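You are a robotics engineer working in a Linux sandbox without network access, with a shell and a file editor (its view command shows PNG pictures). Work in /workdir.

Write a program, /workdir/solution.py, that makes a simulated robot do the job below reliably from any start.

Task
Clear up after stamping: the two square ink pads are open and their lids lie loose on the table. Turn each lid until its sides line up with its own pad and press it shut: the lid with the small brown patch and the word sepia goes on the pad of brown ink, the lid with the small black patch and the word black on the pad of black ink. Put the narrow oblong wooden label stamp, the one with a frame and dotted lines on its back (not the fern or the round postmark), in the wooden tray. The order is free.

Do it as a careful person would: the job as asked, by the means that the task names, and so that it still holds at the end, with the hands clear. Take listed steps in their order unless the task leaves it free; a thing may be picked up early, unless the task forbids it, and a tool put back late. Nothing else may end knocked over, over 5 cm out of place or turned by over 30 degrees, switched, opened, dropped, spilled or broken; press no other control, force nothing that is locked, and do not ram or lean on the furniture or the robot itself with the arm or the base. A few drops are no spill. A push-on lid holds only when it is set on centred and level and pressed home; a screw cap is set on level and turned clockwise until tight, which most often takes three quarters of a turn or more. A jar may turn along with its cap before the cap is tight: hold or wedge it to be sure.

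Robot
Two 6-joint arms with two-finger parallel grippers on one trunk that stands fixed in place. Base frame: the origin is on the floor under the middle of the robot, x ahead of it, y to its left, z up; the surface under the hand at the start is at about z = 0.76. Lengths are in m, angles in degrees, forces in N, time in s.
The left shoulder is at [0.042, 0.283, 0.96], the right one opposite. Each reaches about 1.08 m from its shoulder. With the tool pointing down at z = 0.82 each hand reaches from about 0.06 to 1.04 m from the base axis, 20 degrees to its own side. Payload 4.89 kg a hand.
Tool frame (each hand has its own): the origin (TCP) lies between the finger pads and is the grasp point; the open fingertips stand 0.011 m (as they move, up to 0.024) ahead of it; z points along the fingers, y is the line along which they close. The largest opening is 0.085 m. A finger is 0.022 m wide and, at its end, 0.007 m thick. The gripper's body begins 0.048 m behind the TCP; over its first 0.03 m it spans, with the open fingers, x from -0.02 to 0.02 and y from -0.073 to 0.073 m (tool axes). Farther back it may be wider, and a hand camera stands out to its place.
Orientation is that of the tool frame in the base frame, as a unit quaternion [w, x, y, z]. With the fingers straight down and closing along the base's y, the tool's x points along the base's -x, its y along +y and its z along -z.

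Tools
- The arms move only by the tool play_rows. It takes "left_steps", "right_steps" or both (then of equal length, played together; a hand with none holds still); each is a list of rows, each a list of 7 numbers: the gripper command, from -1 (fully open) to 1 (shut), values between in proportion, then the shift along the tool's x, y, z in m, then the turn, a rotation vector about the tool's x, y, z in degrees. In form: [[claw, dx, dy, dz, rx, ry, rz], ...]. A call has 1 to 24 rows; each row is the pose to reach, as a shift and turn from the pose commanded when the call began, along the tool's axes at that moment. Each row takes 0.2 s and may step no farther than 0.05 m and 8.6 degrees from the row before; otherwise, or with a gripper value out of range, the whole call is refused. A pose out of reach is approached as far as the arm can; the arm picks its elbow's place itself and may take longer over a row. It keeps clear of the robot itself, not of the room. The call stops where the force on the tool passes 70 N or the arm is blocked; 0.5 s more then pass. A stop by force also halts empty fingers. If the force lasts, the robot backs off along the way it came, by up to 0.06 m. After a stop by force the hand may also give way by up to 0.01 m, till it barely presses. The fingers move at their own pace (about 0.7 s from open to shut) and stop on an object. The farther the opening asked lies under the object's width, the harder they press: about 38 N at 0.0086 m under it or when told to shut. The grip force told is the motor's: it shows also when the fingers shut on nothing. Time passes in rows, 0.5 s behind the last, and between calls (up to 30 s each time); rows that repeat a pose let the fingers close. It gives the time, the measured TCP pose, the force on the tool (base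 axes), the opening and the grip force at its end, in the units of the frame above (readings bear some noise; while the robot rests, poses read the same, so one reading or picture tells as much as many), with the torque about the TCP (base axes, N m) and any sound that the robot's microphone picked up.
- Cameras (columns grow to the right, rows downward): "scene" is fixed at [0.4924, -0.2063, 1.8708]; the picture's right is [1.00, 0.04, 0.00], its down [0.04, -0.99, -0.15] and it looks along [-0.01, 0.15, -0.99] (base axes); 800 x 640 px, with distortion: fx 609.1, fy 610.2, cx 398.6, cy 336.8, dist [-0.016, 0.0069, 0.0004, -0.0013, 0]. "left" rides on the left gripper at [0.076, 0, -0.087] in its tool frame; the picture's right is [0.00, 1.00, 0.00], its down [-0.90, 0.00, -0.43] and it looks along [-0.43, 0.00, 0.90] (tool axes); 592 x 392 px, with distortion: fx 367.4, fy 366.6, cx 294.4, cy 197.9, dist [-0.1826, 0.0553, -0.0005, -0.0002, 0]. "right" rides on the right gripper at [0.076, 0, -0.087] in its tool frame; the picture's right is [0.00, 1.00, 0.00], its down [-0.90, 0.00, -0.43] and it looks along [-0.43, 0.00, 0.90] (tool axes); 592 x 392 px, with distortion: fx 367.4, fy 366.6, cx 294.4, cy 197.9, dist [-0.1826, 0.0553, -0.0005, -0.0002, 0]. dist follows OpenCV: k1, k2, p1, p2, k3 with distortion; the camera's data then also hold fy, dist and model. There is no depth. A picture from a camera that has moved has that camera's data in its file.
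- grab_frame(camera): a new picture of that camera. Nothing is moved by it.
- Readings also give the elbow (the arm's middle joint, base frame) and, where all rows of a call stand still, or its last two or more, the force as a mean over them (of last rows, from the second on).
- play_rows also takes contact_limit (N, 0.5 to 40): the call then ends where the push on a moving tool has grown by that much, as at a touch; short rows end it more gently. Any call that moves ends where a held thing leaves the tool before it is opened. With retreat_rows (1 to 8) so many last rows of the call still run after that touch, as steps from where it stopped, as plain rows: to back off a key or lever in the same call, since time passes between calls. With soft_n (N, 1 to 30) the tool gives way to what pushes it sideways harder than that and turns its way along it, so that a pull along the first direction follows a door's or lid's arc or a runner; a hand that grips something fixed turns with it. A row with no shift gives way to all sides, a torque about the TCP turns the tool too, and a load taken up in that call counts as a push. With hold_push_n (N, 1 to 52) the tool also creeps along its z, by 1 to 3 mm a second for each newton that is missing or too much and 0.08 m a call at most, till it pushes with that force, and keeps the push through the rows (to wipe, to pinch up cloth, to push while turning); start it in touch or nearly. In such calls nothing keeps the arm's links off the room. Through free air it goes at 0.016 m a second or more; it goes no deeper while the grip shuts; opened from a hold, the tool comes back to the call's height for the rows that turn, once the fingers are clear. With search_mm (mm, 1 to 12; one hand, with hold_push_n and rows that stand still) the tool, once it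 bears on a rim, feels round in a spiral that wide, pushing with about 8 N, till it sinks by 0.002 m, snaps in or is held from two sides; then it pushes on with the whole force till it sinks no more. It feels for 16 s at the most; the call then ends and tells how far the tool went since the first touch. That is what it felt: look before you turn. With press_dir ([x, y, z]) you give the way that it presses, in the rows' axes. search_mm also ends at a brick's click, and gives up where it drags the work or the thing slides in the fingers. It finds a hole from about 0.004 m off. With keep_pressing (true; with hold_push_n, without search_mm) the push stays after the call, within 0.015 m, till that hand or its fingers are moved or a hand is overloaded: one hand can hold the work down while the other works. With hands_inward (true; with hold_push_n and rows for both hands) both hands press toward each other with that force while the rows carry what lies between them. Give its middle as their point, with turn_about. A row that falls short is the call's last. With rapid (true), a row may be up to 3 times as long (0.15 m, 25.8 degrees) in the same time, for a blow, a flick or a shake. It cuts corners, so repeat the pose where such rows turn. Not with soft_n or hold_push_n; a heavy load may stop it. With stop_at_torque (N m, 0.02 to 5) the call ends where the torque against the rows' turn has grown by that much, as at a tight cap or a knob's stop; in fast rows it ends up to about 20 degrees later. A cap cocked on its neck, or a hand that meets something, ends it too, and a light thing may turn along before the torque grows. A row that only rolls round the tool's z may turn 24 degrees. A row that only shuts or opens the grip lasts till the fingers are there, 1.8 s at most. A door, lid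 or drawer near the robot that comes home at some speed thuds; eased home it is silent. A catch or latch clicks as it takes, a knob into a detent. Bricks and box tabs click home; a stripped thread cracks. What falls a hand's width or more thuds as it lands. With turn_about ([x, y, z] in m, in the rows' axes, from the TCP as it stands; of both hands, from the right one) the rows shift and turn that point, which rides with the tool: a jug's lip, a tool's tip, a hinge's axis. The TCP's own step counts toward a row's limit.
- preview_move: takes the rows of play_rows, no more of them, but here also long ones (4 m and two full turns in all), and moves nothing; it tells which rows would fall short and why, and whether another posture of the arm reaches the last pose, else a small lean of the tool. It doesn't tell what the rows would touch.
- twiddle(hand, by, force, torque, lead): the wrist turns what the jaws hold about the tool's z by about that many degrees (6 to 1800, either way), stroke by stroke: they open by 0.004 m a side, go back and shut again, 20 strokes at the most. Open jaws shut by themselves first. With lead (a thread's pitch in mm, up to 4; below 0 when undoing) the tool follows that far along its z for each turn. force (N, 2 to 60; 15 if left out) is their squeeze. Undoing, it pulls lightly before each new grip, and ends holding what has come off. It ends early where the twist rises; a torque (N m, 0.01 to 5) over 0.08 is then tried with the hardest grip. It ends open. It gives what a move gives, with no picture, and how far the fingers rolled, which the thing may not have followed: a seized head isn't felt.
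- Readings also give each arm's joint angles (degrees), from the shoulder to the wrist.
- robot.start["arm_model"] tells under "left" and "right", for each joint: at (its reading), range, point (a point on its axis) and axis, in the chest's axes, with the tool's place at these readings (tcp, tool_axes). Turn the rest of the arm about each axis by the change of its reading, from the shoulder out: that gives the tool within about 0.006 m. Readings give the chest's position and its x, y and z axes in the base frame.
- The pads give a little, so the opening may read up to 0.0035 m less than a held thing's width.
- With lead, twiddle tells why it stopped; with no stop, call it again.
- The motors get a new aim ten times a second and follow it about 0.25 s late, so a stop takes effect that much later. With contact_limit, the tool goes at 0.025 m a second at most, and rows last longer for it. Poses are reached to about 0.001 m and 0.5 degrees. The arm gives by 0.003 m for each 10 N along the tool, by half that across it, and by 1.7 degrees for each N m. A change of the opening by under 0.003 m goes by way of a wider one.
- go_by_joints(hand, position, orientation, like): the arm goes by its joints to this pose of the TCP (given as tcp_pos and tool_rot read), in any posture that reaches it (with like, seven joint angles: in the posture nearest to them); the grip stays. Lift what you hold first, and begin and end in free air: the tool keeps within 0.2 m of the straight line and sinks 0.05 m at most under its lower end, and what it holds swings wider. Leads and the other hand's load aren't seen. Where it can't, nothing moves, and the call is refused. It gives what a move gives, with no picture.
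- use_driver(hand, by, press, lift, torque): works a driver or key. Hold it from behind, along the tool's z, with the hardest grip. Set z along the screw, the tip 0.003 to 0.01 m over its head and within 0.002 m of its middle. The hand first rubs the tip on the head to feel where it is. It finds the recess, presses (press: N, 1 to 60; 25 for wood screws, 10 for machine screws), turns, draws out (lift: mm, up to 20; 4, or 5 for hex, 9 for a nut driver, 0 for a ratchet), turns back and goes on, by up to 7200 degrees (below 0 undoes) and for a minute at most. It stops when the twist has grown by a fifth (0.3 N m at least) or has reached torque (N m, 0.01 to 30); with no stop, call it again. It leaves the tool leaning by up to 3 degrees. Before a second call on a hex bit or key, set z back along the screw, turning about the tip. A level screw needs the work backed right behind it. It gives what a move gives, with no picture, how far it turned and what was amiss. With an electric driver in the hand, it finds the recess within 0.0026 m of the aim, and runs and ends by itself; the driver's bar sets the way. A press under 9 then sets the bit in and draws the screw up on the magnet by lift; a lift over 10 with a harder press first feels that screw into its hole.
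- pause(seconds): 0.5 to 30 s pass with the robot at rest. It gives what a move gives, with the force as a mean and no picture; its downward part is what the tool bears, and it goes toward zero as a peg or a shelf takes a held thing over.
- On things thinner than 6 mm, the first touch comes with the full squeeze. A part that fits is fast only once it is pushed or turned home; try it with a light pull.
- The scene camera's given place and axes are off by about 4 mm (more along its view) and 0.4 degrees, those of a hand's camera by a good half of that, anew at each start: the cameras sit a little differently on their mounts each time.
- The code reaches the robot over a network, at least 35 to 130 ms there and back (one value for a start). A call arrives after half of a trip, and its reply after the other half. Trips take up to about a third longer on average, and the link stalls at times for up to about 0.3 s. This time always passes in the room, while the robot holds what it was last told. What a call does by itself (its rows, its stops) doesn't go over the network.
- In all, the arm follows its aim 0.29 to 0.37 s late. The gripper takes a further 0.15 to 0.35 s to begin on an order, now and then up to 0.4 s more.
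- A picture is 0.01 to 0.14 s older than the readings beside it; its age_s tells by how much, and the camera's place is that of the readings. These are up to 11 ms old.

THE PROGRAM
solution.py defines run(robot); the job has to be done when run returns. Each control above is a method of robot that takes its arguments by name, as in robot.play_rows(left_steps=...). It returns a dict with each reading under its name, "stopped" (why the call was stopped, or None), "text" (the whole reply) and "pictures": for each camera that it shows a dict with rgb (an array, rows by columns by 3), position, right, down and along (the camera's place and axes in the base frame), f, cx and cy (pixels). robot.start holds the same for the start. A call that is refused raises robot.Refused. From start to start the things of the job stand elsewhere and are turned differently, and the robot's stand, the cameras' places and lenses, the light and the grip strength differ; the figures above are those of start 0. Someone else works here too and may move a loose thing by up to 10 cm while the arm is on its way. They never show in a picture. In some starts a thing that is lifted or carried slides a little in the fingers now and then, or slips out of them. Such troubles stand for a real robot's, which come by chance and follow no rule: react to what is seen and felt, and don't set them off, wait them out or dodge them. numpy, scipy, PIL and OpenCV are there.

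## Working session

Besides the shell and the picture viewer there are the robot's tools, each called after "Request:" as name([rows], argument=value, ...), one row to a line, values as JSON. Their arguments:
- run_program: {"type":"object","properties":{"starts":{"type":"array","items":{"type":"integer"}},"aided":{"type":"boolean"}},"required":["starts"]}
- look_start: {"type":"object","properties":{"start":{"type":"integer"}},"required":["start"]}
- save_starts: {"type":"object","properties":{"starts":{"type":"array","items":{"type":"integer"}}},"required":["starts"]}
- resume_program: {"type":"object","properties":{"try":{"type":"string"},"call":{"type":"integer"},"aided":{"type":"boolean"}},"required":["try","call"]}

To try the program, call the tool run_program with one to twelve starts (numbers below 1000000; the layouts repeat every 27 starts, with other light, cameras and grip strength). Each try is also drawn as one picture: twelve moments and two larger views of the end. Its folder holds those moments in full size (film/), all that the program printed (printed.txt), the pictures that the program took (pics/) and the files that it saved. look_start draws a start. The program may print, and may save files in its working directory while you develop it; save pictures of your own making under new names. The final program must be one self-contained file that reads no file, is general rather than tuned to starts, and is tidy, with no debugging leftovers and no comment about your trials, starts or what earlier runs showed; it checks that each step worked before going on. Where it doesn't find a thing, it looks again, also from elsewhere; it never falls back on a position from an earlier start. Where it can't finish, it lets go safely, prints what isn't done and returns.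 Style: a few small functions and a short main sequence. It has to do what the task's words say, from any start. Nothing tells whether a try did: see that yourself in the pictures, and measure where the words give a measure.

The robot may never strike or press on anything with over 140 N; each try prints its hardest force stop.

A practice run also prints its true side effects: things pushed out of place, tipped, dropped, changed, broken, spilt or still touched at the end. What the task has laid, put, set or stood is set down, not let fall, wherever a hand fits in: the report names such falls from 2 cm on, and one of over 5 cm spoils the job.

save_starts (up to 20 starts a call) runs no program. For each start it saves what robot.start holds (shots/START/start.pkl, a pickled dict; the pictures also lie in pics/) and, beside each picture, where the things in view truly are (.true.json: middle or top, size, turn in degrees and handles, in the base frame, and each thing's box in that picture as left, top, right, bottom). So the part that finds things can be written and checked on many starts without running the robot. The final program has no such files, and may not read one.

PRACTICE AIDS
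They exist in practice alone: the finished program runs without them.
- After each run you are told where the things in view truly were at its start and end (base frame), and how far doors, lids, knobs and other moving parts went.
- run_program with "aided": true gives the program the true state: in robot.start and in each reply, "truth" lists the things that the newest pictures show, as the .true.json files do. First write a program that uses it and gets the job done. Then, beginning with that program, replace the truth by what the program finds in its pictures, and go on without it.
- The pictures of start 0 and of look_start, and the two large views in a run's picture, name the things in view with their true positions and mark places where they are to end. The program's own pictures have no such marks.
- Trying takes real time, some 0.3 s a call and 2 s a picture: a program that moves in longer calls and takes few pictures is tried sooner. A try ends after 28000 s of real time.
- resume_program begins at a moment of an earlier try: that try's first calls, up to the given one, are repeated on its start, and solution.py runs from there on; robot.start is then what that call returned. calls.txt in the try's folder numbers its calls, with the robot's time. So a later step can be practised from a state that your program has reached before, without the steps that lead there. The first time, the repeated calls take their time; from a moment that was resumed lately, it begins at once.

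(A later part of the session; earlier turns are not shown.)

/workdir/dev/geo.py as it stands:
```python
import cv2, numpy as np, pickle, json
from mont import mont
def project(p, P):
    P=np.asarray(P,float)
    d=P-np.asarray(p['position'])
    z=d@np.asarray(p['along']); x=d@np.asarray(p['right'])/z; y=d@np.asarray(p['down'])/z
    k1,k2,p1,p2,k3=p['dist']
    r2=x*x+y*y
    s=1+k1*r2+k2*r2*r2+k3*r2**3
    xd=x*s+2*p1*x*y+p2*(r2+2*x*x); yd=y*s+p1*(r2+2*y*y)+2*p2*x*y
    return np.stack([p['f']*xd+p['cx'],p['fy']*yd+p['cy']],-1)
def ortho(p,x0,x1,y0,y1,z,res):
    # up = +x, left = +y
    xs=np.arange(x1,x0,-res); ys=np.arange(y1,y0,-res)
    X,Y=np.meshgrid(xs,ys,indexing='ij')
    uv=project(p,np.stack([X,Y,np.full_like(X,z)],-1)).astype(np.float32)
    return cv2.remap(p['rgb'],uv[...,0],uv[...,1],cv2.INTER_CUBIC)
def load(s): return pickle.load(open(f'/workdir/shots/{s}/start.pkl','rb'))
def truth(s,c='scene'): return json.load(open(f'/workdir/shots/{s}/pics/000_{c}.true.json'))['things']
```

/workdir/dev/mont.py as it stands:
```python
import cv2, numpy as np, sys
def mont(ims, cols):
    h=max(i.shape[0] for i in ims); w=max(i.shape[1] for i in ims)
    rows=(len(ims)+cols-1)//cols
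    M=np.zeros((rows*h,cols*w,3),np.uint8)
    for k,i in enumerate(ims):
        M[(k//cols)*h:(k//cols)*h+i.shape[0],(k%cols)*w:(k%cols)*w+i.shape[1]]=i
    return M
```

View /workdir/dev/m0.png

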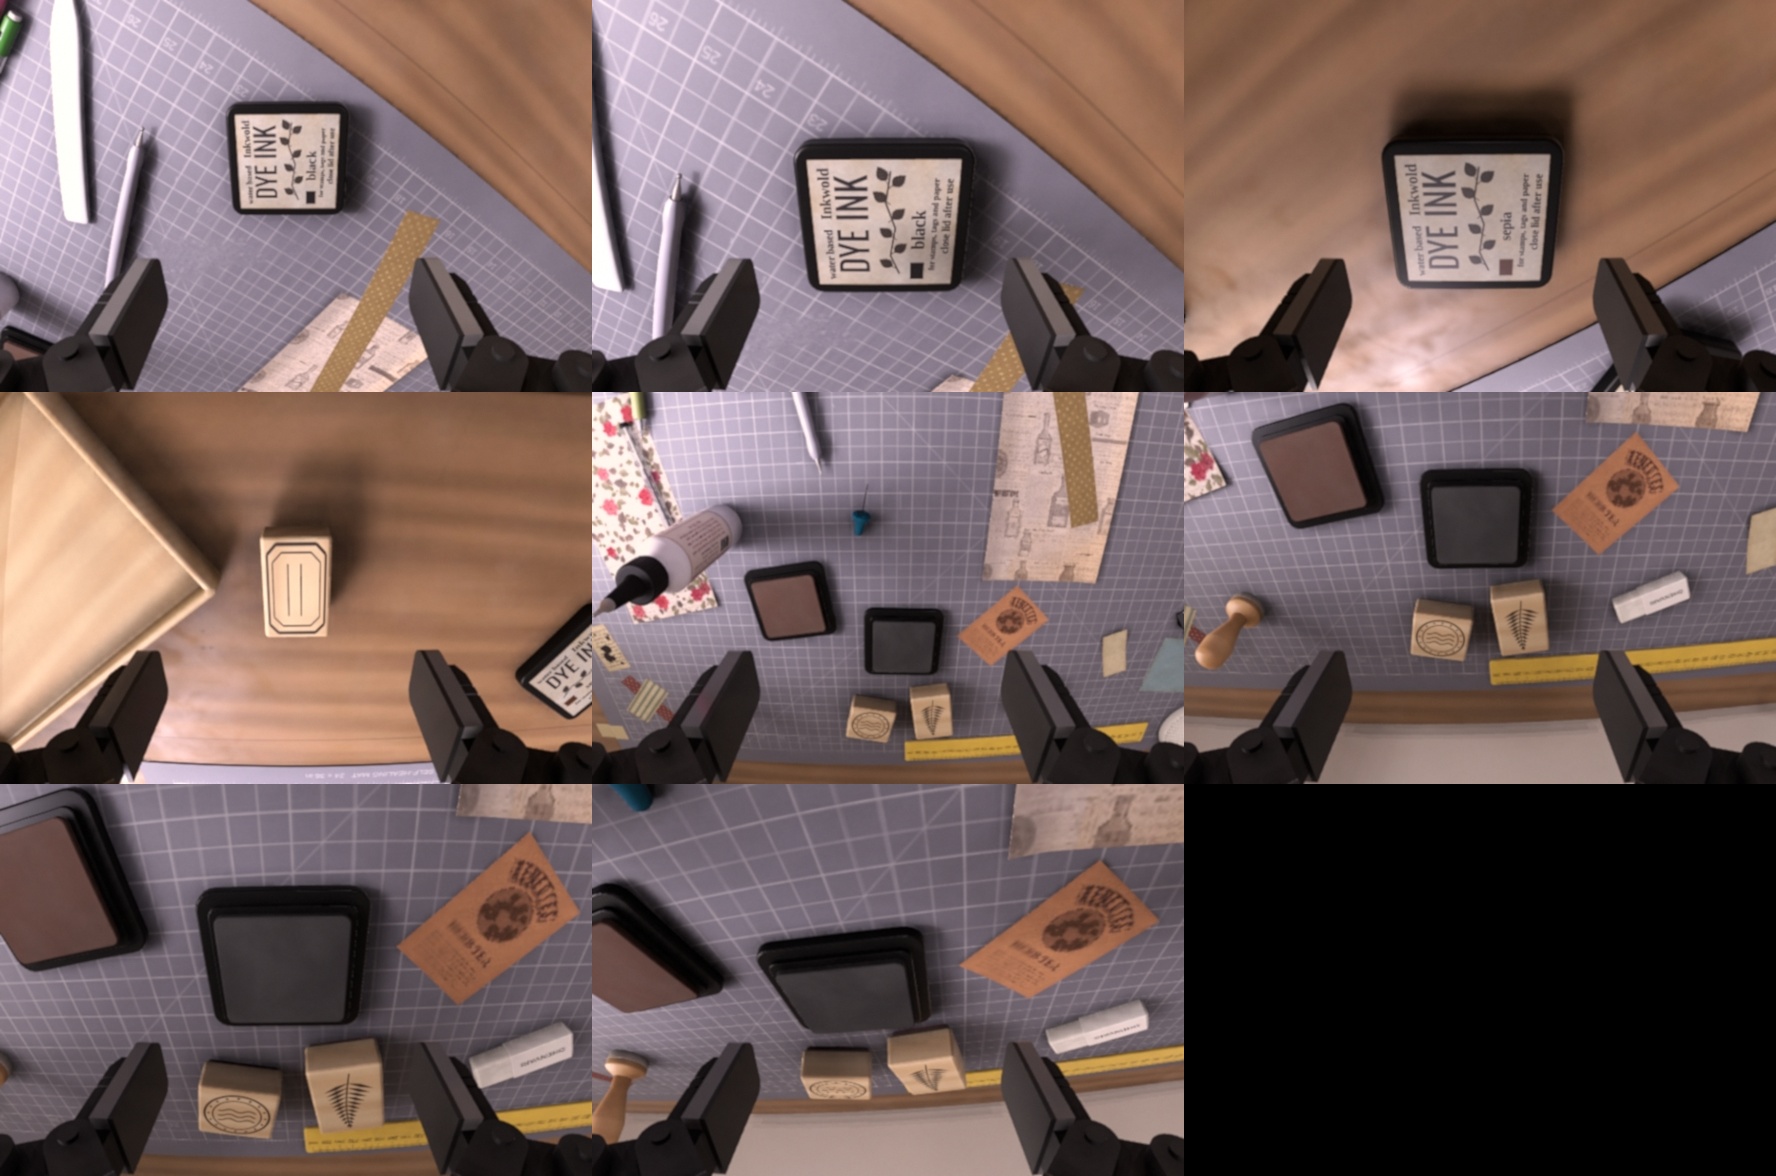

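View /workdir/runs/003_start0/film.png

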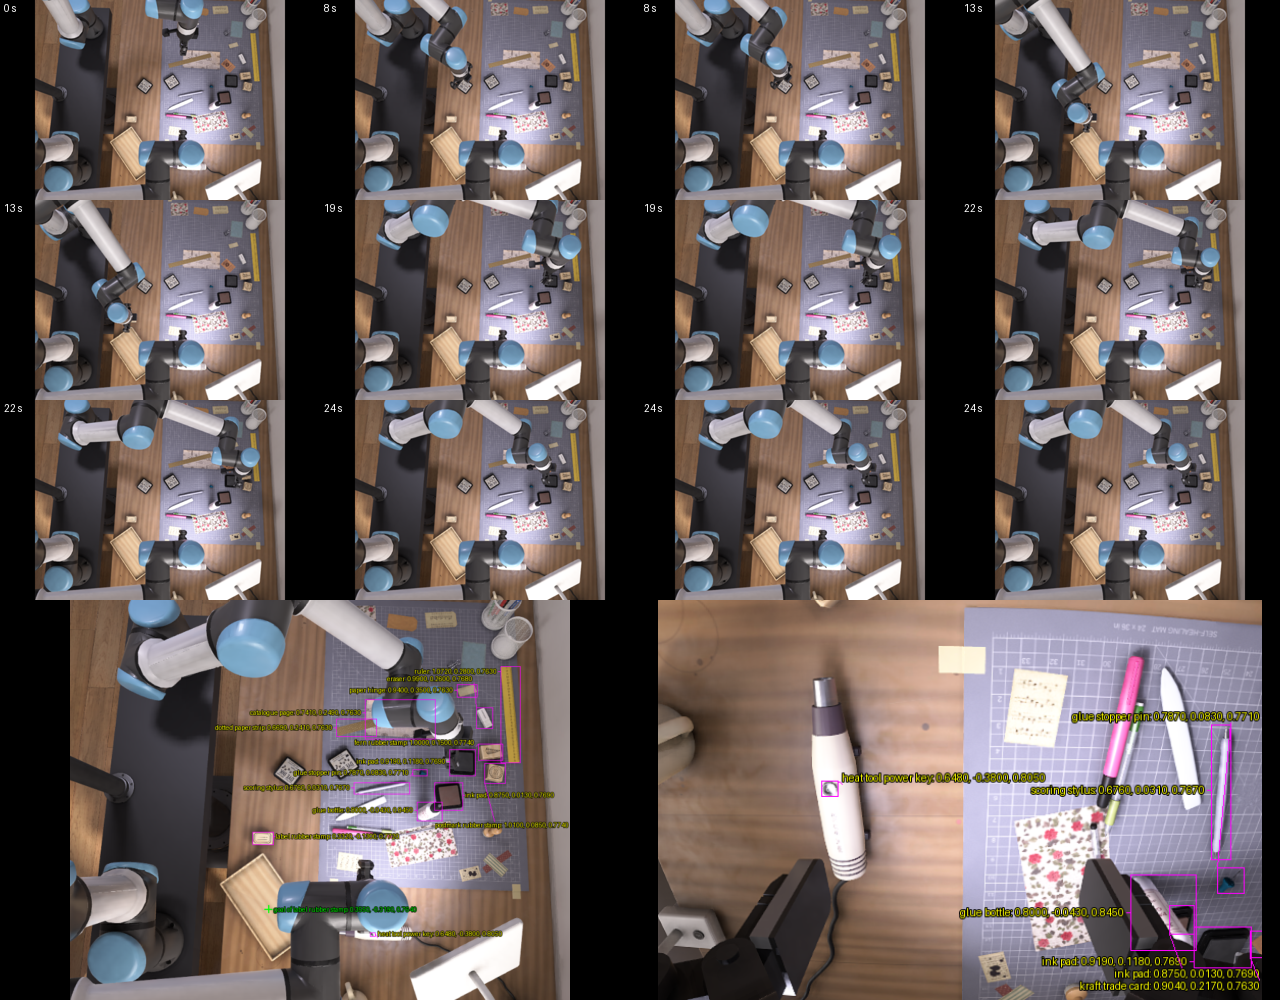

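```bash
cd /workdir/dev; python3 -c "
from geo import *
S=pickle.load(open('../runs/003_start0/shots1.pkl','rb'))
def o(p,c,z,yaw,g=1.0,h=0.05,res=0.0002):
    u=np.arange(-h,h,res)+res/2
    V,U=np.meshgrid(u,u,indexing='ij')
    a=np.radians(yaw); e1=np.array([np.cos(a),np.sin(a)]); e2=np.array([np.sin(a),-np.cos(a)])
    XY=np.array(c)+U[...,None]*e1+V[...,None]*e2
    uv=project(p,np.dstack([XY,np.full_like(U,z)])).astype(np.float32)
    im=cv2.remap(p['rgb'],uv[...,0],uv[...,1],cv2.INTER_CUBIC)[...,::-1]
    im=(255*(im/255.)**g).astype(np.uint8).copy()
    for k in range(0,501,25):
        cv2.line(im,(k,0),(k,10 if k%50 else 20),(0,255,0)); cv2.line(im,(0,k),(10 if k%50 else 20,k),(0,255,0))
    return im
ims=[o(S[1],(0.56,0.1),0.7735,-55),o(S[2],(0.4,0.07),0.7715,-125),o(S[3],(0.332,-0.13),0.785,1),
 o(S[5],(0.919,0.118),0.7755,-92,0.5),o(S[6],(0.919,0.118),0.7755,-92,0.5),o(S[5],(0.875,0.013),0.7755,-82,0.5)]
cv2.imwrite('m0.png',mont(ims,3))
im=S[8]['rgb'][110:270,140:370,::-1]; im=(255*(im/255.)**0.45).astype(np.uint8)
cv2.imwrite('m1.png',cv2.resize(im,None,fx=5,fy=5,interpolation=cv2.INTER_CUBIC))
"
```

```text
(no output)
```

View /workdir/dev/m0.png

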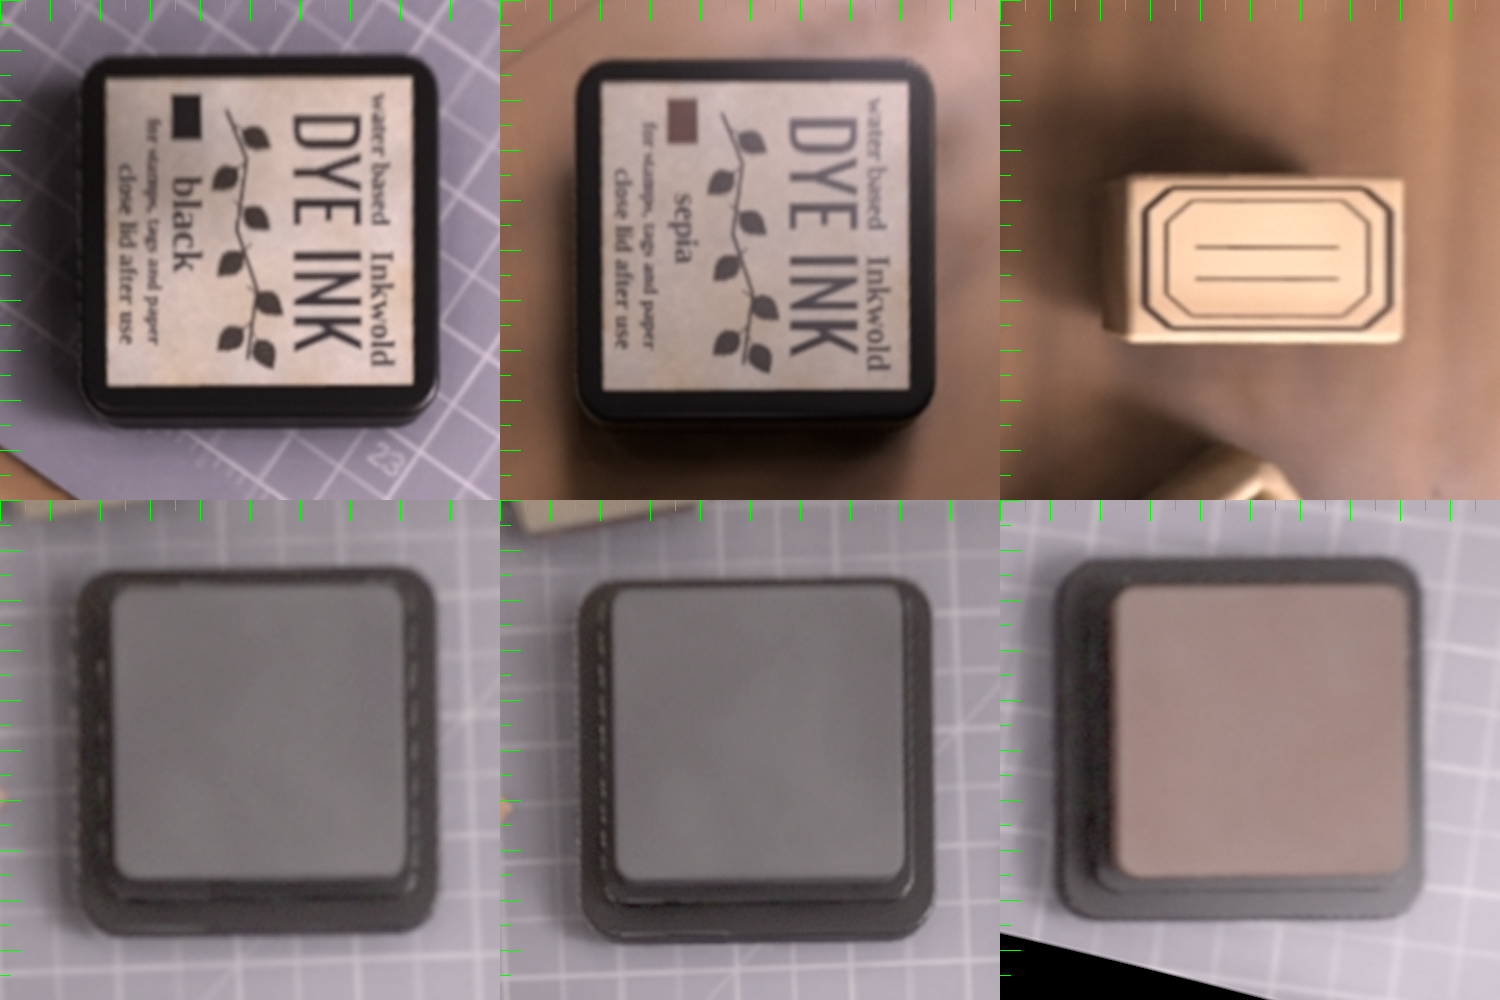

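View /workdir/dev/m1.png

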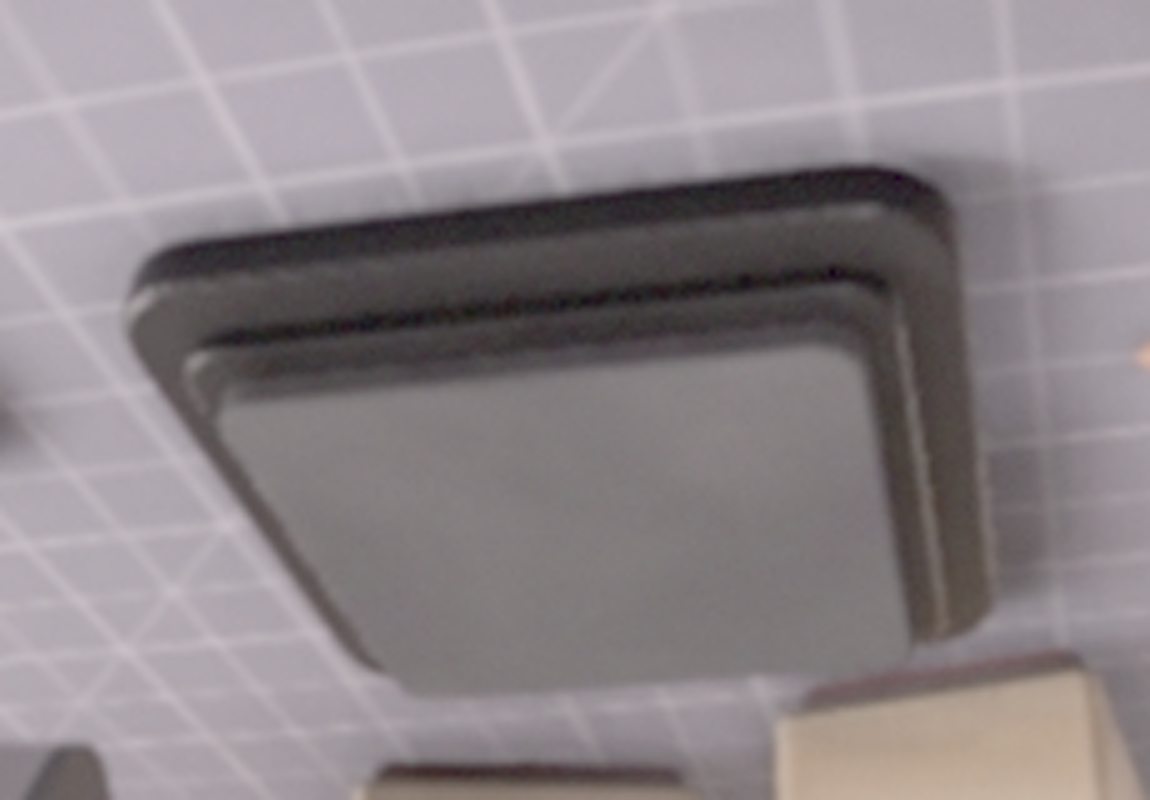

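```bash
cd /workdir; cat > dev/base.py <<'E'
import numpy as np, cv2, pickle
from scipy.spatial.transform import Rotation as Rot
np.set_printoptions(precision=4, suppress=True, linewidth=150)
DOWN = np.diag([-1.0, 1.0, -1.0])
def tool_axes(yaw, lean=0.0):
    # yaw about base z; lean>0: body leans to the camera's side
    return Rot.from_euler('z', yaw, degrees=True).as_matrix() @ DOWN @ Rot.from_euler('y', -lean, degrees=True).as_matrix()
class Arm:
    def __init__(s, robot, side):
        s.robot, s.side, s.claw = robot, side, -1.0
        s.read(robot.start); s.sync()
    def sync(s): s.cpos, s.caxes = s.pos.copy(), s.axes.copy()
    def read(s, r):
        s.last = r
        s.pos = np.array(r[s.side+'_tcp_pos']); w,x,y,z = r[s.side+'_tool_rot']
        s.axes = Rot.from_quat([x,y,z,w]).as_matrix()
        s.gap = r[s.side+'_finger_gap']; s.force=np.array(r[s.side+'_ft_force'])
        return r
    def play(s, rows, **kw):
        r = s.read(s.robot.play_rows(**{s.side+'_steps': [[float(v) for v in r] for r in rows]}, **kw))
        d=np.array(rows[-1][1:],float)
        s.cpos = s.cpos + s.caxes@d[:3]; s.caxes = s.caxes@Rot.from_rotvec(d[3:],degrees=True).as_matrix()
        if r['stopped'] or 'hold_push_n' in kw: s.sync()
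        return r
    def row(s, pos, axes):
        return np.r_[s.caxes.T@(np.asarray(pos)-s.cpos), Rot.from_matrix(s.caxes.T@axes).as_rotvec(degrees=True)]
    def move(s, pos, axes=None, step=0.04, hold=1, **kw):
        axes = s.caxes if axes is None else axes
        for _ in range(4):
            d = s.row(pos, axes)
            n = int(max(1, np.ceil(max(np.linalg.norm(d[:3])/step, np.linalg.norm(d[3:])/8))))
            rows = [[s.claw, *(d*min(1,(k+1)/n))] for k in range(min(n+hold,24))]
            r = s.play(rows, **kw)
            if n <= 24 or r['stopped']: break
        return r
    def grip(s, claw):
        s.claw = claw
        return s.play([[claw,0,0,0,0,0,0]]*2)
    def look(s):
        return s.robot.grab_frame(camera=s.side)['pictures'][s.side]
    def say(s, tag=''):
        r=s.last
        ex={k:v for k,v in r.items() if k not in ('text','truth','pictures','arm_model') and not k.startswith(('left_','right_','chest','left joints','right joints')) and v is not None}
        print(tag,'pos',s.pos,'err',(s.pos-s.cpos)*1000, Rot.from_matrix(s.axes@s.caxes.T).as_rotvec(degrees=True).round(2),'F',s.force,'T',r[s.side+'_ft_torque'],'gap',s.gap,r[s.side+'_grasp_force'],'q',r[s.side+'_joint angles'],ex)
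E
cat > dev/exp2.py <<'E'
def run(robot):
    L = Arm(robot,'left'); shots=[]
    def scene(): shots.append((L.pos,L.axes,robot.grab_frame(camera='scene')['pictures']['scene']))
    L.move([0.65,0.1,1.25], tool_axes(-30,85)); L.say('a')
    L.grip(-1); L.say('a2'); L.grip(-1); L.say('a3'); scene()
    L.move([0.65,0.1,1.25], tool_axes(-30,85)@Rot.from_euler('z',90,degrees=True).as_matrix()); L.say('b'); L.grip(-1); L.say('b2'); scene()
    L.grip(-0.74); L.say('c'); scene()
    L.grip(0); L.say('c'); scene()
    L.grip(1); L.say('c'); scene()
    L.grip(-1); L.say('c')
    L.move([0.56,0.1,1.0], tool_axes(0,0)); L.say('d')
    views=[]
    for yaw,lean,h in [(-55,0,0.09),(-55,0,0.05),(35,0,0.09),(35,20,0.09),(125,0,0.09),(125,-25,0.09),(125,-25,0.04),(35,-25,0.09),(-55,-25,0.09),(-145,-25,0.09),(-145,0,0.09),(-145,0,0.17)]:
        A=tool_axes(yaw,lean)
        L.move(np.array([0.56,0.1,0.773])-h*A[:,2]-0.3*h*A[:,0], A); L.say('v'); L.grip(-1); L.say('v2'); views.append((L.pos,L.axes,L.look()))
    pickle.dump((shots,views),open('shots.pkl','wb'))
E
cat dev/base.py dev/exp2.py > solution.py
```

```text
(no output)
```

Request:
run_program(starts=[0], aided=true)

```text
start 0: the program ran to its end; ended at 64 s after 51 calls; force stops 0; side effects: none; picture: runs/004_start0/film.png
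truly, at the start (base frame, m): label rubber stamp middle [0.332, -0.13, 0.772], turned 1.0 degrees; paper tray top [0.355, -0.319, 0.764], turned -142.0 degrees; ink pad middle [0.919, 0.118, 0.769], turned -92.0 degrees; ink pad middle [0.875, 0.013, 0.769], turned 98.0 degrees; heat tool power key middle [0.648, -0.38, 0.805], slid to -0.0 (shut 0.0, open 0.002); music paper slip middle [0.585, -0.19, 0.763]; dotted paper strip middle [0.669, 0.241, 0.763]; heat tool middle [0.656, -0.38, 0.782], turned 180.0 degrees; ink pad lid middle [0.56, 0.1, 0.768], turned -55.0 degrees; felt pen middle [0.602, -0.106, 0.77], turned 87.0 degrees; catalogue page middle [0.741, 0.249, 0.763]; pen cap middle [0.666, -0.11, 0.768], turned 87.0 degrees; mechanical pencil middle [0.648, -0.095, 0.768], turned -5.0 degrees; scoring stylus middle [0.676, 0.031, 0.767], turned -167.0 degrees; bone folder middle [0.614, -0.035, 0.765], turned -155.0 degrees; ink pad lid middle [0.4, 0.07, 0.766], turned -125.0 degrees
truly, at the end (base frame, m): label rubber stamp middle [0.332, -0.13, 0.772], turned 1.0 degrees; paper tray top [0.355, -0.319, 0.764], turned -142.0 degrees; ink pad middle [0.919, 0.118, 0.769], turned -92.0 degrees; ink pad middle [0.875, 0.013, 0.769], turned 98.0 degrees; ink pad lid middle [0.56, 0.1, 0.768], turned -55.0 degrees; ink pad lid middle [0.4, 0.07, 0.766], turned -125.0 degrees; bone folder middle [0.614, -0.035, 0.765], turned -155.0 degrees; scoring stylus middle [0.676, 0.031, 0.767], turned -167.0 degrees; heat tool power key middle [0.648, -0.38, 0.805], slid to -0.0 (shut 0.0, open 0.002); felt pen middle [0.602, -0.106, 0.77], turned 87.0 degrees; mechanical pencil middle [0.648, -0.095, 0.768], turned -5.0 degrees; music paper slip middle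 [0.585, -0.19, 0.763]; heat tool middle [0.656, -0.38, 0.782], turned 180.0 degrees; dotted paper strip middle [0.669, 0.241, 0.763]; pen cap middle [0.666, -0.11, 0.768], turned 87.0 degrees; glue stopper pin middle [0.787, 0.083, 0.771], turned -102.0 degrees
truly, parts that move: heat tool power key slides from 0 (shut) to 2 (open) mm: -0 at the start, -0 to -0 on the way, -0 at the end
5  0.  ] F [-0.2  0.4  0. ] T [-0.06, 0.01, -0.01] gap 0.0853 0.1 q [7.1, 17.0, 0.0, 131.4, 165.9, 71.8, 135.0] {'time_s': 42.6}
v pos [0.5425 0.1227 0.8047] err [-1.5658 -0.0564  0.5191] [ 0.1  -0.05  0.  ] F [ 0.2  0.3 -0.3] T [-0.03, 0.02, -0.02] gap 0.0853 0.1 q [10.4, 25.7, 0.0, 127.7, 171.8, 72.8, 138.2] {'time_s': 44.0}
v2 pos [0.5423 0.1227 0.8047] err [-1.7658 -0.0564  0.5191] [ 0.1  -0.05  0.  ] F [ 0.1 -0.1 -0.4] T [0.0, 0.01, 0.01] gap 0.0853 0.1 q [10.3, 25.7, 0.0, 127.7, 171.9, 72.8, 138.2] {'time_s': 45.1}
v pos [0.6119 0.1355 0.8431] err [ 0.6981 -0.3519 -0.057 ] [-0.03  0.18  0.03] F [-0.1  0.3 -0.5] T [-0.01, -0.01, -0.02] gap 0.0853 0.1 q [8.1, 34.4, 0.0, 89.0, 104.4, 73.2, 40.3] {'time_s': 48.5}
v2 pos [0.6119 0.1355 0.8433] err [ 0.6981 -0.3519  0.143 ] [-0.02  0.21  0.18] F [-0.3 -0.2  0.8] T [-0.02, 0.0, 0.04] gap 0.0853 0.2 q [8.1, 34.4, 0.0, 89.1, 104.4, 73.1, 40.4] {'time_s': 49.6}
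v pos [0.596  0.0491 0.8439] err [0.1481 0.3019 0.743 ] [-0.14 -0.08  0.14] F [0.1 0.  0.1] T [0.0, 0.0, 0.02] gap 0.0853 0.1 q [27.0, 43.0, 0.0, 72.7, 93.4, 101.3, -25.6] {'time_s': 53.0}
v2 pos [0.596  0.0492 0.8439] err [0.1481 0.4019 0.743 ] [-0.14 -0.08  0.14] F [0.2 0.1 0.2] T [0.0, 0.01, -0.01] gap 0.0853 0.0 q [27.0, 43.0, 0.0, 72.7, 93.4, 101.3, -25.6] {'time_s': 54.1}
v pos [0.5081 0.0644 0.8433] err [-0.6981  0.2519  0.143 ] [-0.03  0.04  0.05] F [ 0.6  0.1 -0.5] T [-0.01, 0.03, 0.0] gap 0.0853 0.0 q [34.6, 25.2, 0.0, 114.2, 148.6, 113.3, -112.2] {'time_s': 57.5}
v2 pos [0.5081 0.0644 0.8433] err [-0.6981  0.2519  0.143 ] [-0.03  0.04  0.05] F [ 0.7 -0.9  0.3] T [-0.01, -0.02, -0.02] gap 0.0853 0.1 q [34.6, 25.2, 0.0, 114.1, 148.5, 113.4, -112.1] {'time_s': 58.6}
v pos [0.5382 0.0846 0.8635] err [0.3171 0.0866 0.5   ] [-0.22 -0.07  0.17] F [ 0.7 -0.2 -0.1] T [-0.01, 0.01, -0.02] gap 0.0853 0.1 q [21.7, 22.6, 0.0, 106.4, 129.1, 89.8, -123.2] {'time_s': 60.4}
v2 pos [0.5381 0.0846 0.8633] err [0.2171 0.0866 0.3   ] [-0.11 -0.03  0.17] F [-0.3  0.2 -0.1] T [-0.01, 0.01, -0.01] gap 0.0853 0.1 q [21.7, 22.6, 0.0, 106.4, 129.2, 89.9, -123.2] {'time_s': 61.5}
v pos [0.5177 0.0708 0.9431] err [-0.5232  0.0524  0.1   ] [-0.22 -0.07  0.17] F [-0.6  0.5 -0.6] T [-0.02, 0.05, 0.0] gap 0.0853 0.1 q [23.9, 15.5, 0.0, 102.6, 118.3, 89.9, -121.1] {'time_s': 63.1}
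v2 pos [0.5179 0.0709 0.9429] err [-0.3232  0.1524 -0.1   ] [-0.11 -0.03  0.17] F [0.3 0.3 0.6] T [0.02, 0.01, -0.01] gap 0.0853 0.1 q [23.8, 15.5, 0.0, 102.6, 118.2, 89.9, -121.1] {'time_s': 64.2}
```

```bash
cd /workdir/dev; head -22 ../runs/004_start0/printed.txt | sed 's/F \[.*gap/gap/' | cut -c1-170; python3 -c "
from geo import *
shots,views=pickle.load(open('../runs/004_start0/shots.pkl','rb'))
def o(pos,A,p,ax):
    res=0.0005
    u=np.arange(-0.125,0.125,res); v=np.arange(-0.3,0.05,res)
    V,U=np.meshgrid(v,u,indexing='ij')
    P=pos+U[...,None]*A[:,ax]+V[...,None]*A[:,2]
    uv=project(p,P).astype(np.float32)
    im=cv2.remap(p['rgb'],uv[...,0],uv[...,1],cv2.INTER_CUBIC)[...,::-1]
    im=(255*(im/255.)**0.6).astype(np.uint8).copy()
    for k in range(0,701,100): cv2.line(im,(0,k),(500,k),(0,255,0))
    for k in range(50,501,100): cv2.line(im,(k,0),(k,700),(0,255,0))
    return im
print(shots[0][1],shots[1][1])
ims=[o(*shots[0],1),o(*shots[1],0)]
cv2.imwrite('m0.png',mont(ims,2))
"
```

```text
a pos [0.6516 0.1012 1.2502] err [1.6 1.2 0.2] [ 0.07 -0.07  0.05] gap 0.0849 0.1 q [9.3, 9.2, 0.0, 112.8, 206.6, 69.5, -2.0] {'time_s': 3.3}
a2 pos [0.6515 0.1012 1.2503] err [1.5 1.2 0.3] [ 0.07 -0.07  0.05] gap 0.0849 0.1 q [9.3, 9.2, 0.0, 112.8, 206.6, 69.5, -2.0] {'time_s': 4.4}
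a3 pos [0.6515 0.1012 1.2502] err [1.5 1.2 0.2] [ 0.07 -0.07  0.05] gap 0.0849 0.0 q [9.3, 9.2, 0.0, 112.8, 206.6, 69.5, -2.0] {'time_s': 5.5}
b pos [0.6498 0.1    1.2492] err [-0.2  0.  -0.8] [-0.07 -0.12 -0.05] gap 0.0849 0.0 q [9.4, 9.2, 0.0, 113.0, 207.0, 69.4, -91.8] {'time_s': 8.9}
b2 pos [0.6499 0.1    1.2492] err [-0.1  0.  -0.8] [-0.11 -0.04 -0.11] gap 0.0849 0.0 q [9.4, 9.2, 0.0, 113.0, 207.0, 69.4, -91.7] {'time_s': 10.0}
c pos [0.6499 0.1    1.2492] err [-0.1  0.  -0.8] [-0.11 -0.04 -0.11] gap 0.074 0.0 q [9.4, 9.2, 0.0, 113.0, 207.0, 69.4, -91.7] {'time_s': 11.7}
c pos [0.6499 0.1    1.2492] err [-0.1  0.  -0.8] [-0.11 -0.04 -0.11] gap 0.0424 0.1 q [9.4, 9.2, 0.0, 113.0, 207.0, 69.4, -91.8] {'time_s': 13.6}
c pos [0.6499 0.1    1.2492] err [-0.1  0.  -0.8] [-0.11 -0.04 -0.11] gap 0.0 30.6 q [9.4, 9.2, 0.0, 113.0, 207.0, 69.4, -91.8] {'time_s': 15.5}
c pos [0.6499 0.1    1.2491] err [-0.1  0.  -0.9] [-0.11 -0.04 -0.11] gap 0.0853 0.0 q [9.4, 9.2, 0.0, 113.0, 207.0, 69.4, -91.8] {'time_s': 17.7}
d pos [0.5586 0.1018 0.9997] err [-1.4  1.8 -0.3] [-0.   -0.23 -0.11] gap 0.0853 0.0 q [19.5, 14.4, 0.0, 95.0, 109.6, 90.1, 19.3] {'time_s': 22.2}
v pos [0.5748 0.0788 0.8623] err [-0.6866  0.9171 -0.7   ] [-0.05  0.15 -0.18] gap 0.0853 0.1 q [21.0, 26.6, 0.0, 100.4, 126.9, 89.9, -34.2] {'time_s': 24.4}
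v2 pos [0.5748 0.0788 0.8624] err [-0.6866  0.9171 -0.6   ] [-0.15  0.21 -0.03] gap 0.0853 0.1 q [21.0, 26.6, 0.0, 100.4, 126.9, 89.9, -34.2] {'time_s': 25.5}
v pos [0.5693 0.088  0.8237] err [0.6964 0.2873 0.7   ] [-0.15  0.21 -0.03] gap 0.0853 0.1 q [20.3, 28.9, 0.0, 103.8, 132.6, 89.9, -34.8] {'time_s': 27.0}
v2 pos [0.5694 0.0879 0.824 ] err [0.7964 0.1873 1.    ] [-0.15  0.21 -0.03] gap 0.0853 0.1 q [20.3, 28.9, 0.0, 103.8, 132.6, 89.9, -34.8] {'time_s': 28.1}
v pos [0.5819 0.115  0.8635] err [-0.2171 -0.4866  0.5   ] [-0.07 -0.14  0.02] gap 0.0853 0.1 q [17.4, 24.9, 0.0, 102.9, 128.1, 89.9, 52.4] {'time_s': 31.5}
v2 pos [0.582  0.115  0.8633] err [-0.1171 -0.4866  0.3   ] [-0.07 -0.14 -0.09] gap 0.0853 0.2 q [17.4, 24.9, 0.0, 103.0, 128.1, 89.9, 52.3] {'time_s': 32.5}
v pos [0.5553 0.0971 0.8664] err [-0.2683  0.2031 -0.4069] [-0.06 -0.19 -0.15] gap 0.0853 0.0 q [27.2, 23.5, 0.0, 110.7, 144.0, 107.7, 60.6] {'time_s': 34.2}
v2 pos [0.5554 0.0971 0.8664] err [-0.1683  0.2031 -0.4069] [-0.06 -0.19 -0.15] gap 0.0853 0.1 q [27.2, 23.5, 0.0, 110.7, 144.0, 107.7, 60.6] {'time_s': 35.3}
v pos [0.544  0.1227 0.8631] err [-0.5134  0.5829  0.1   ] [ 0.2  -0.11  0.23] gap 0.0853 0.0 q [18.0, 20.9, 0.0, 109.1, 130.1, 90.2, 143.2] {'time_s': 38.6}
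v2 pos [0.544  0.1226 0.863 ] err [-0.5134  0.4829  0.    ] [ 0.2  -0.11  0.08] gap 0.0853 0.0 q [18.0, 20.9, 0.0, 109.1, 130.1, 90.2, 143.1] {'time_s': 39.7}
v pos [0.5245 0.1512 0.8431] err [ 0.3519 -0.0019 -0.057 ] [-0.05 -0.1  -0.01] gap 0.0853 0.1 q [7.1, 17.0, 0.0, 131.4, 166.0, 71.7, 134.9] {'time_s': 41.6}
v2 pos [0.5245 0.1511 0.843 ] err [ 0.3519 -0.1019 -0.157 ] [ 0.1  -0.05  0.  ] gap 0.0853 0.1 q [7.1, 17.0, 0.0, 131.4, 165.9, 71.8, 135.0] {'time_s': 42.6}
[[-0.07432182  0.49917309  0.86330904]
 [ 0.04473508  0.86650068 -0.49716731]
 [-0.99623041  0.00166982 -0.08673046]] [[ 0.50173148  0.07464632  0.86179664]
 [ 0.86502247 -0.04181671 -0.49998749]
 [-0.00128473  0.99633292 -0.08555151]]
```

View /workdir/dev/m0.png

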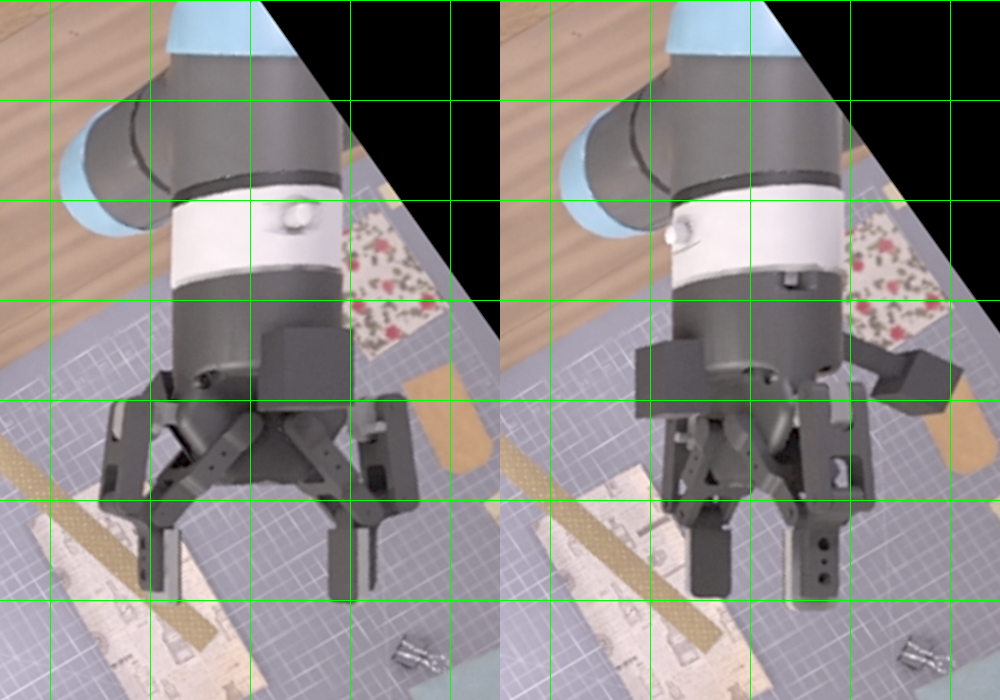

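```bash
cd /workdir/dev; cat > fit.py <<'E'
from geo import *
from scipy.spatial.transform import Rotation as Rot
from scipy.optimize import least_squares
from scipy.ndimage import gaussian_filter1d
np.set_printoptions(precision=4, suppress=True, linewidth=150)
def sample(p,img,P):
    uv=project(p,P)
    from scipy.ndimage import map_coordinates
    return map_coordinates(img,[uv[...,1],uv[...,0]],order=1,cval=np.nan)
NORM=np.array([[1,0,0],[0,1,0],[-1,0,0],[0,-1,0.]])
def edges(p,c,R,half,w,n=24):
    g=p['rgb'].astype(float).mean(2)
    t=np.linspace(-0.8,0.8,n)*half; s=np.linspace(-w,w,81)
    N=np.repeat(NORM,n,0); T=np.cross([0,0,1],N)
    B=N*half+T*np.tile(t,4)[:,None]
    prof=sample(p,g,c+(B[:,None]+N[:,None]*s[:,None])@R.T)
    px=np.linalg.norm(c-p['position'])/p['f']
    d=-gaussian_filter1d(prof,0.7*px/(s[1]-s[0]),axis=1,order=1,mode='nearest')
    ok=np.isfinite(d).all(1); d=np.nan_to_num(d)
    k=d.argmax(1); m=d.max(1,keepdims=True)
    wt=np.clip(d-0.5*m,0,None)*(np.abs(s-s[k][:,None])<2.5*px)
    off=(wt*s).sum(1)/(wt.sum(1)+1e-12)
    E=c+(B+N*off[:,None])@R.T
    return (E-p['position'])[ok],N[ok]
def resid(o,rays,N,c,R,half):
    t=((c-o)@R[:,2])/(rays@R[:,2])
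    return (((o+rays*t[:,None]-c)@R)*N).sum(1)-half
def RZ(a): return Rot.from_euler('z',a,degrees=True).as_matrix()
def fit(p,c,yaw,half,ws=(0.005,0.002,0.0015)):
    x=np.r_[c,yaw]
    for w in ws:
        rays,N=edges(p,x[:3],RZ(x[3]),half,w)
        r=least_squares(lambda x:1000*resid(p['position'],rays,N,x[:3],RZ(x[3]),half),x,loss='cauchy',f_scale=0.3,x_scale=[.001]*3+[1])
        x=r.x
    return x,r.fun,rays,N
if __name__=='__main__':
    shots,views=pickle.load(open('../runs/004_start0/shots.pkl','rb'))
    D=[]
    for pos,A,p in views:
        x,f,rays,N=fit(p,[0.56,0.1,0.7735],-55,0.031)
        C=np.array([p['right'],p['down'],p['along']]).T
        print(x,len(f),np.std(f).round(3),A.T@(p['position']-pos), (A.T@(x[:3]-[0.56,0.1,0.7735])*1000).round(2))
        D.append((p['position'],C,rays,N))
    def F(v,split=False):
        out=[]
        for o,C,rays,N in D:
            Q=C@Rot.from_rotvec(v[3:6],degrees=True).as_matrix()@C.T
            out.append(1000*resid(o+C@v[:3],rays@Q.T,N,v[6:9],RZ(v[9]),v[10]))
        return out if split else np.concatenate(out)
    r=least_squares(F,np.r_[np.zeros(6),0.56,0.1,0.7735,-55,0.031],x_scale=[.001]*3+[1]*3+[.001]*3+[1,.001])
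    np.set_printoptions(precision=5)
    print(r.x,np.std(r.fun))
    for o in F(r.x,True): print(o.reshape(4,-1).mean(1).round(2) if len(o)==96 else o.std())
E
python3 fit.py
```

```text
[  0.5604   0.0969   0.7718 -54.7871] 96 0.052 [ 0.0762  0.0011 -0.0874] [-2.77 -1.44  1.75]
[  0.5606   0.0967   0.7719 -54.8034] 96 0.044 [ 0.0762  0.0011 -0.0875] [-3.07 -1.43  1.59]
[  0.5649   0.1008   0.7719 -54.8704] 96 0.047 [ 0.0744  0.0008 -0.0878] [-4.45 -2.18  1.64]
[  0.5652   0.1008   0.7734 -54.8057] 96 0.094 [ 0.0744  0.0004 -0.0872] [-4.38 -2.32  1.76]
[  0.5613   0.1053   0.7715 -54.841 ] 96 0.033 [ 0.0749 -0.0015 -0.0874] [-3.58 -4.09  2.04]
[  0.562    0.104    0.7705 -54.9079] 96 0.042 [ 0.0754 -0.0012 -0.0877] [-3.21 -3.92  1.85]
[  0.5618   0.104    0.7708 -54.8358] 96 0.047 [ 0.0752 -0.0015 -0.0877] [-3.22 -3.78  1.48]
[  0.5636   0.0998   0.7705 -54.8995] 96 0.046 [ 0.0751  0.0006 -0.088 ] [-3.79 -2.21  1.49]
[  0.5595   0.0981   0.7706 -54.8392] 96 0.043 [ 0.0767  0.0012 -0.0871] [-2.39 -1.47  2.07]
[  0.5577   0.1021   0.7704 -54.8171] 96 0.029 [ 0.0768 -0.0009 -0.0872] [-1.91 -3.    2.52]
[  0.5566   0.1014   0.7718 -54.8627] 96 0.041 [ 0.0769 -0.0005 -0.0877] [-1.99 -3.13  1.71]
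[  0.5565   0.1014   0.7716 -54.7836] 96 0.05 [ 0.0767 -0.0006 -0.0875] [-2.04 -3.12  1.87]
[  0.00389  -0.00138  -0.00224   0.17127  -0.486     0.62319   0.56075   0.101     0.7744  -55.55135   0.03075] 0.10465474607280108
[-0.02  0.01  0.05 -0.04]
[ 0.15 -0.01 -0.24 -0.08]
[-0.1   0.12  0.12 -0.09]
[ 0.01 -0.03  0.01  0.24]
[-0.01  0.16 -0.1  -0.23]
[-0.02  0.07  0.01 -0.09]
[ 0.02 -0.08 -0.07 -0.03]
[-0.03 -0.16  0.08  0.1 ]
[-0.1   0.05  0.09  0.02]
[ 0.02 -0.16 -0.06  0.12]
[-0.06  0.02  0.07 -0.02]
[0.09 0.04 0.02 0.13]
```

```bash
cd /workdir/dev; cat > ba.py <<'E'
from fit import *
shots,views=pickle.load(open('../runs/004_start0/shots.pkl','rb'))
D=[]
for pos,A,p in views:
    x,f,rays,N=fit(p,[0.56,0.1,0.7735],-55,0.031)
    C=np.array([p['right'],p['down'],p['along']]).T
    print(Rot.from_matrix(A.T@C@(views[0][1].T@np.array([views[0][2][k] for k in ('right','down','along')]).T).T).as_rotvec(degrees=True).round(2), p['age_s'])
    D.append((pos,A,p['position'],C,rays,N))
M=np.mean([A.T@C for pos,A,o,C,_,_ in D],0); m=np.mean([A.T@(o-pos) for pos,A,o,C,_,_ in D],0); print(M,m)
np.set_printoptions(precision=5)
for mode in range(3):
  def F(v,split=False):
    out=[]
    for pos,A,o,C,rays,N in D:
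        dR=Rot.from_rotvec(v[3:6],degrees=True).as_matrix()
        if mode==0: Cn=A@M@dR; on=pos+A@(m+v[:3])
        if mode==1: Cn=C@dR; on=pos+A@(m+v[:3])
        if mode==2: Cn=Rot.from_rotvec([*v[11:13],0],degrees=True).as_matrix()@C@dR; on=o+A@(v[:3])
        out.append(1000*resid(on,rays@C@Cn.T,N,v[6:9],RZ(v[9]),v[10]))
    return out if split else np.concatenate(out)
  r=least_squares(F,np.r_[np.zeros(6),0.56,0.1,0.7735,-55,0.031,0,0],x_scale=[.001]*3+[1]*3+[.001]*3+[1,.001,1,1])
  print(mode,r.x,np.std(r.fun))
for s in range(12):
    d=load(s)
    for a in ('left','right'):
        p=d['pictures'][a]; print(s,a,p['position']-np.array(d[a+'_tcp_pos']),d[a+'_tool_rot'],p['right'],p['along'])
E
python3 ba.py
```

```text
[ 0. -0. -0.] 0.048
[ 0.   -0.02  0.  ] 0.026
[ 0.21  0.   -0.08] 0.038
[ 0.04 -0.02 -0.09] 0.035
[ 0.11  0.04 -0.13] 0.047
[ 0.14  0.11 -0.16] 0.047
[ 0.12  0.11 -0.15] 0.025
[ 0.12 -0.03 -0.07] 0.048
[ 0.11 -0.1  -0.14] 0.04
[ 0.11  0.08 -0.2 ] 0.032
[ 0.06  0.02 -0.04] 0.038
[ 0.05  0.03 -0.03] 0.049
[[-0.0005 -0.9028 -0.4301]
 [ 1.     -0.0005  0.    ]
 [-0.0003 -0.4301  0.9028]] [ 0.0758 -0.0001 -0.0875]
0 [  0.0023    0.00449  -0.00071   0.10092  -0.73601   1.04972   0.56001   0.09985   0.77359 -56.0252    0.03077   0.        0.     ] 0.1276545086165745
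1 [  0.0024    0.00329  -0.00094   0.10619  -0.29488   0.60926   0.56018   0.09977   0.77361 -55.49685   0.03081   0.        0.     ] 0.12207903087277679
2 [  0.00224   0.00392  -0.00137   0.15721  -0.49359   0.60764   0.5609    0.10098   0.77441 -55.53774   0.03075  -0.00545  -0.04498] 0.10279055393442761
0 left [-0.0753  0.0011  0.0876] [0.0, 0.0, 1.0, 0.0] [ 0.0003  1.     -0.0008] [ 0.4311 -0.0009 -0.9024]
0 right [-0.076   0.0008  0.0869] [0.0, 0.0, 1.0, 0.0] [ 0.0006  1.     -0.0001] [ 0.4308 -0.0003 -0.9024]
1 left [-0.075  -0.0002  0.0872] [0.0, 0.0, 1.0, 0.0] [-0.0012  1.     -0.0008] [ 0.429  -0.0002 -0.9032]
1 right [-0.0753  0.0003  0.0867] [0.0, 0.0, 1.0, 0.0] [-0.0009  1.     -0.0007] [ 0.4288 -0.0003 -0.9034]
2 left [-0.0767  0.0008  0.0875] [0.0, 0.0, 1.0, 0.0] [-0.0002  1.      0.0002] [ 0.43    0.0003 -0.9028]
2 right [-0.0761  0.0002  0.0866] [0.0, 0.0, 1.0, 0.0] [-0.      1.      0.0004] [ 0.4303  0.0004 -0.9027]
3 left [-0.0751 -0.0009  0.0879] [0.0, 0.0, 1.0, 0.0] [-0.0007  1.     -0.0005] [ 0.4305 -0.0002 -0.9026]
3 right [-0.0752  0.0002  0.087 ] [0.0, 0.0, 1.0, 0.0] [-0.0005  1.     -0.    ] [ 0.4307  0.0002 -0.9025]
4 left [-0.0758  0.0014  0.0877] [0.0, 0.0, 1.0, 0.0] [ 0.0005  1.     -0.0011] [ 0.431  -0.0013 -0.9024]
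4 right [-0.0763  0.0004  0.0871] [0.0, 0.0, 1.0, 0.0] [ 0.0008  1.     -0.0012] [ 0.4307 -0.0015 -0.9024]
5 left [-0.075   0.0007  0.0876] [0.0, 0.0, 1.0, 0.0] [0.001  1.     0.0008] [ 0.4302  0.0004 -0.9028]
5 right [-0.0755  0.0006  0.087 ] [0.0, 0.0, 1.0, 0.0] [0.0008 1.     0.0007] [ 0.4299  0.0002 -0.9029]
6 left [-0.0754  0.0006  0.0875] [0.0, 0.0, 1.0, 0.0] [ 0.0005  1.     -0.0011] [ 0.4304 -0.0013 -0.9026]
6 right [-0.0756  0.0003  0.087 ] [0.0, 0.0, 1.0, 0.0] [0.0003 1.     0.    ] [ 0.4301 -0.0001 -0.9028]
7 left [-0.0751  0.0007  0.0874] [0.0, 0.0, 1.0, 0.0] [0.0021 1.     0.0001] [ 0.4311 -0.0008 -0.9023]
7 right [-0.0756  0.0008  0.0867] [0.0, 0.0, 1.0, 0.0] [0.002  1.     0.0006] [ 0.4308 -0.0002 -0.9024]
8 left [-0.0765  0.0001  0.0874] [0.0, 0.0, 1.0, 0.0] [ 0.0012  1.     -0.0007] [ 0.4303 -0.0012 -0.9027]
8 right [-0.076  -0.0005  0.0871] [0.0, 0.0, 1.0, 0.0] [ 0.0013  1.     -0.    ] [ 0.4301 -0.0006 -0.9028]
9 left [-0.0757 -0.0007  0.0875] [0.0, 0.0, 1.0, 0.0] [0.0025 1.     0.001 ] [ 0.4308 -0.0001 -0.9024]
9 right [-0.0754 -0.0004  0.0869] [0.0, 0.0, 1.0, 0.0] [0.0029 1.     0.0016] [ 0.431   0.0003 -0.9023]
10 left [-0.0749 -0.0007  0.0874] [0.0, 0.0, 1.0, 0.0] [-0.      1.     -0.0012] [ 0.4301 -0.0011 -0.9028]
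10 right [-0.0752  0.      0.0868] [0.0, 0.0, 1.0, 0.0] [ 0.0005  1.     -0.0011] [ 0.4302 -0.0012 -0.9028]
11 left [-0.0748  0.0007  0.0875] [0.0, 0.0, 1.0, 0.0] [0.0007 1.     0.0004] [ 0.4299  0.0002 -0.9029]
11 right [-0.0756  0.0003  0.0867] [0.0, 0.0, 1.0, 0.0] [0.0004 1.     0.0007] [ 0.4299  0.0004 -0.9029]
```

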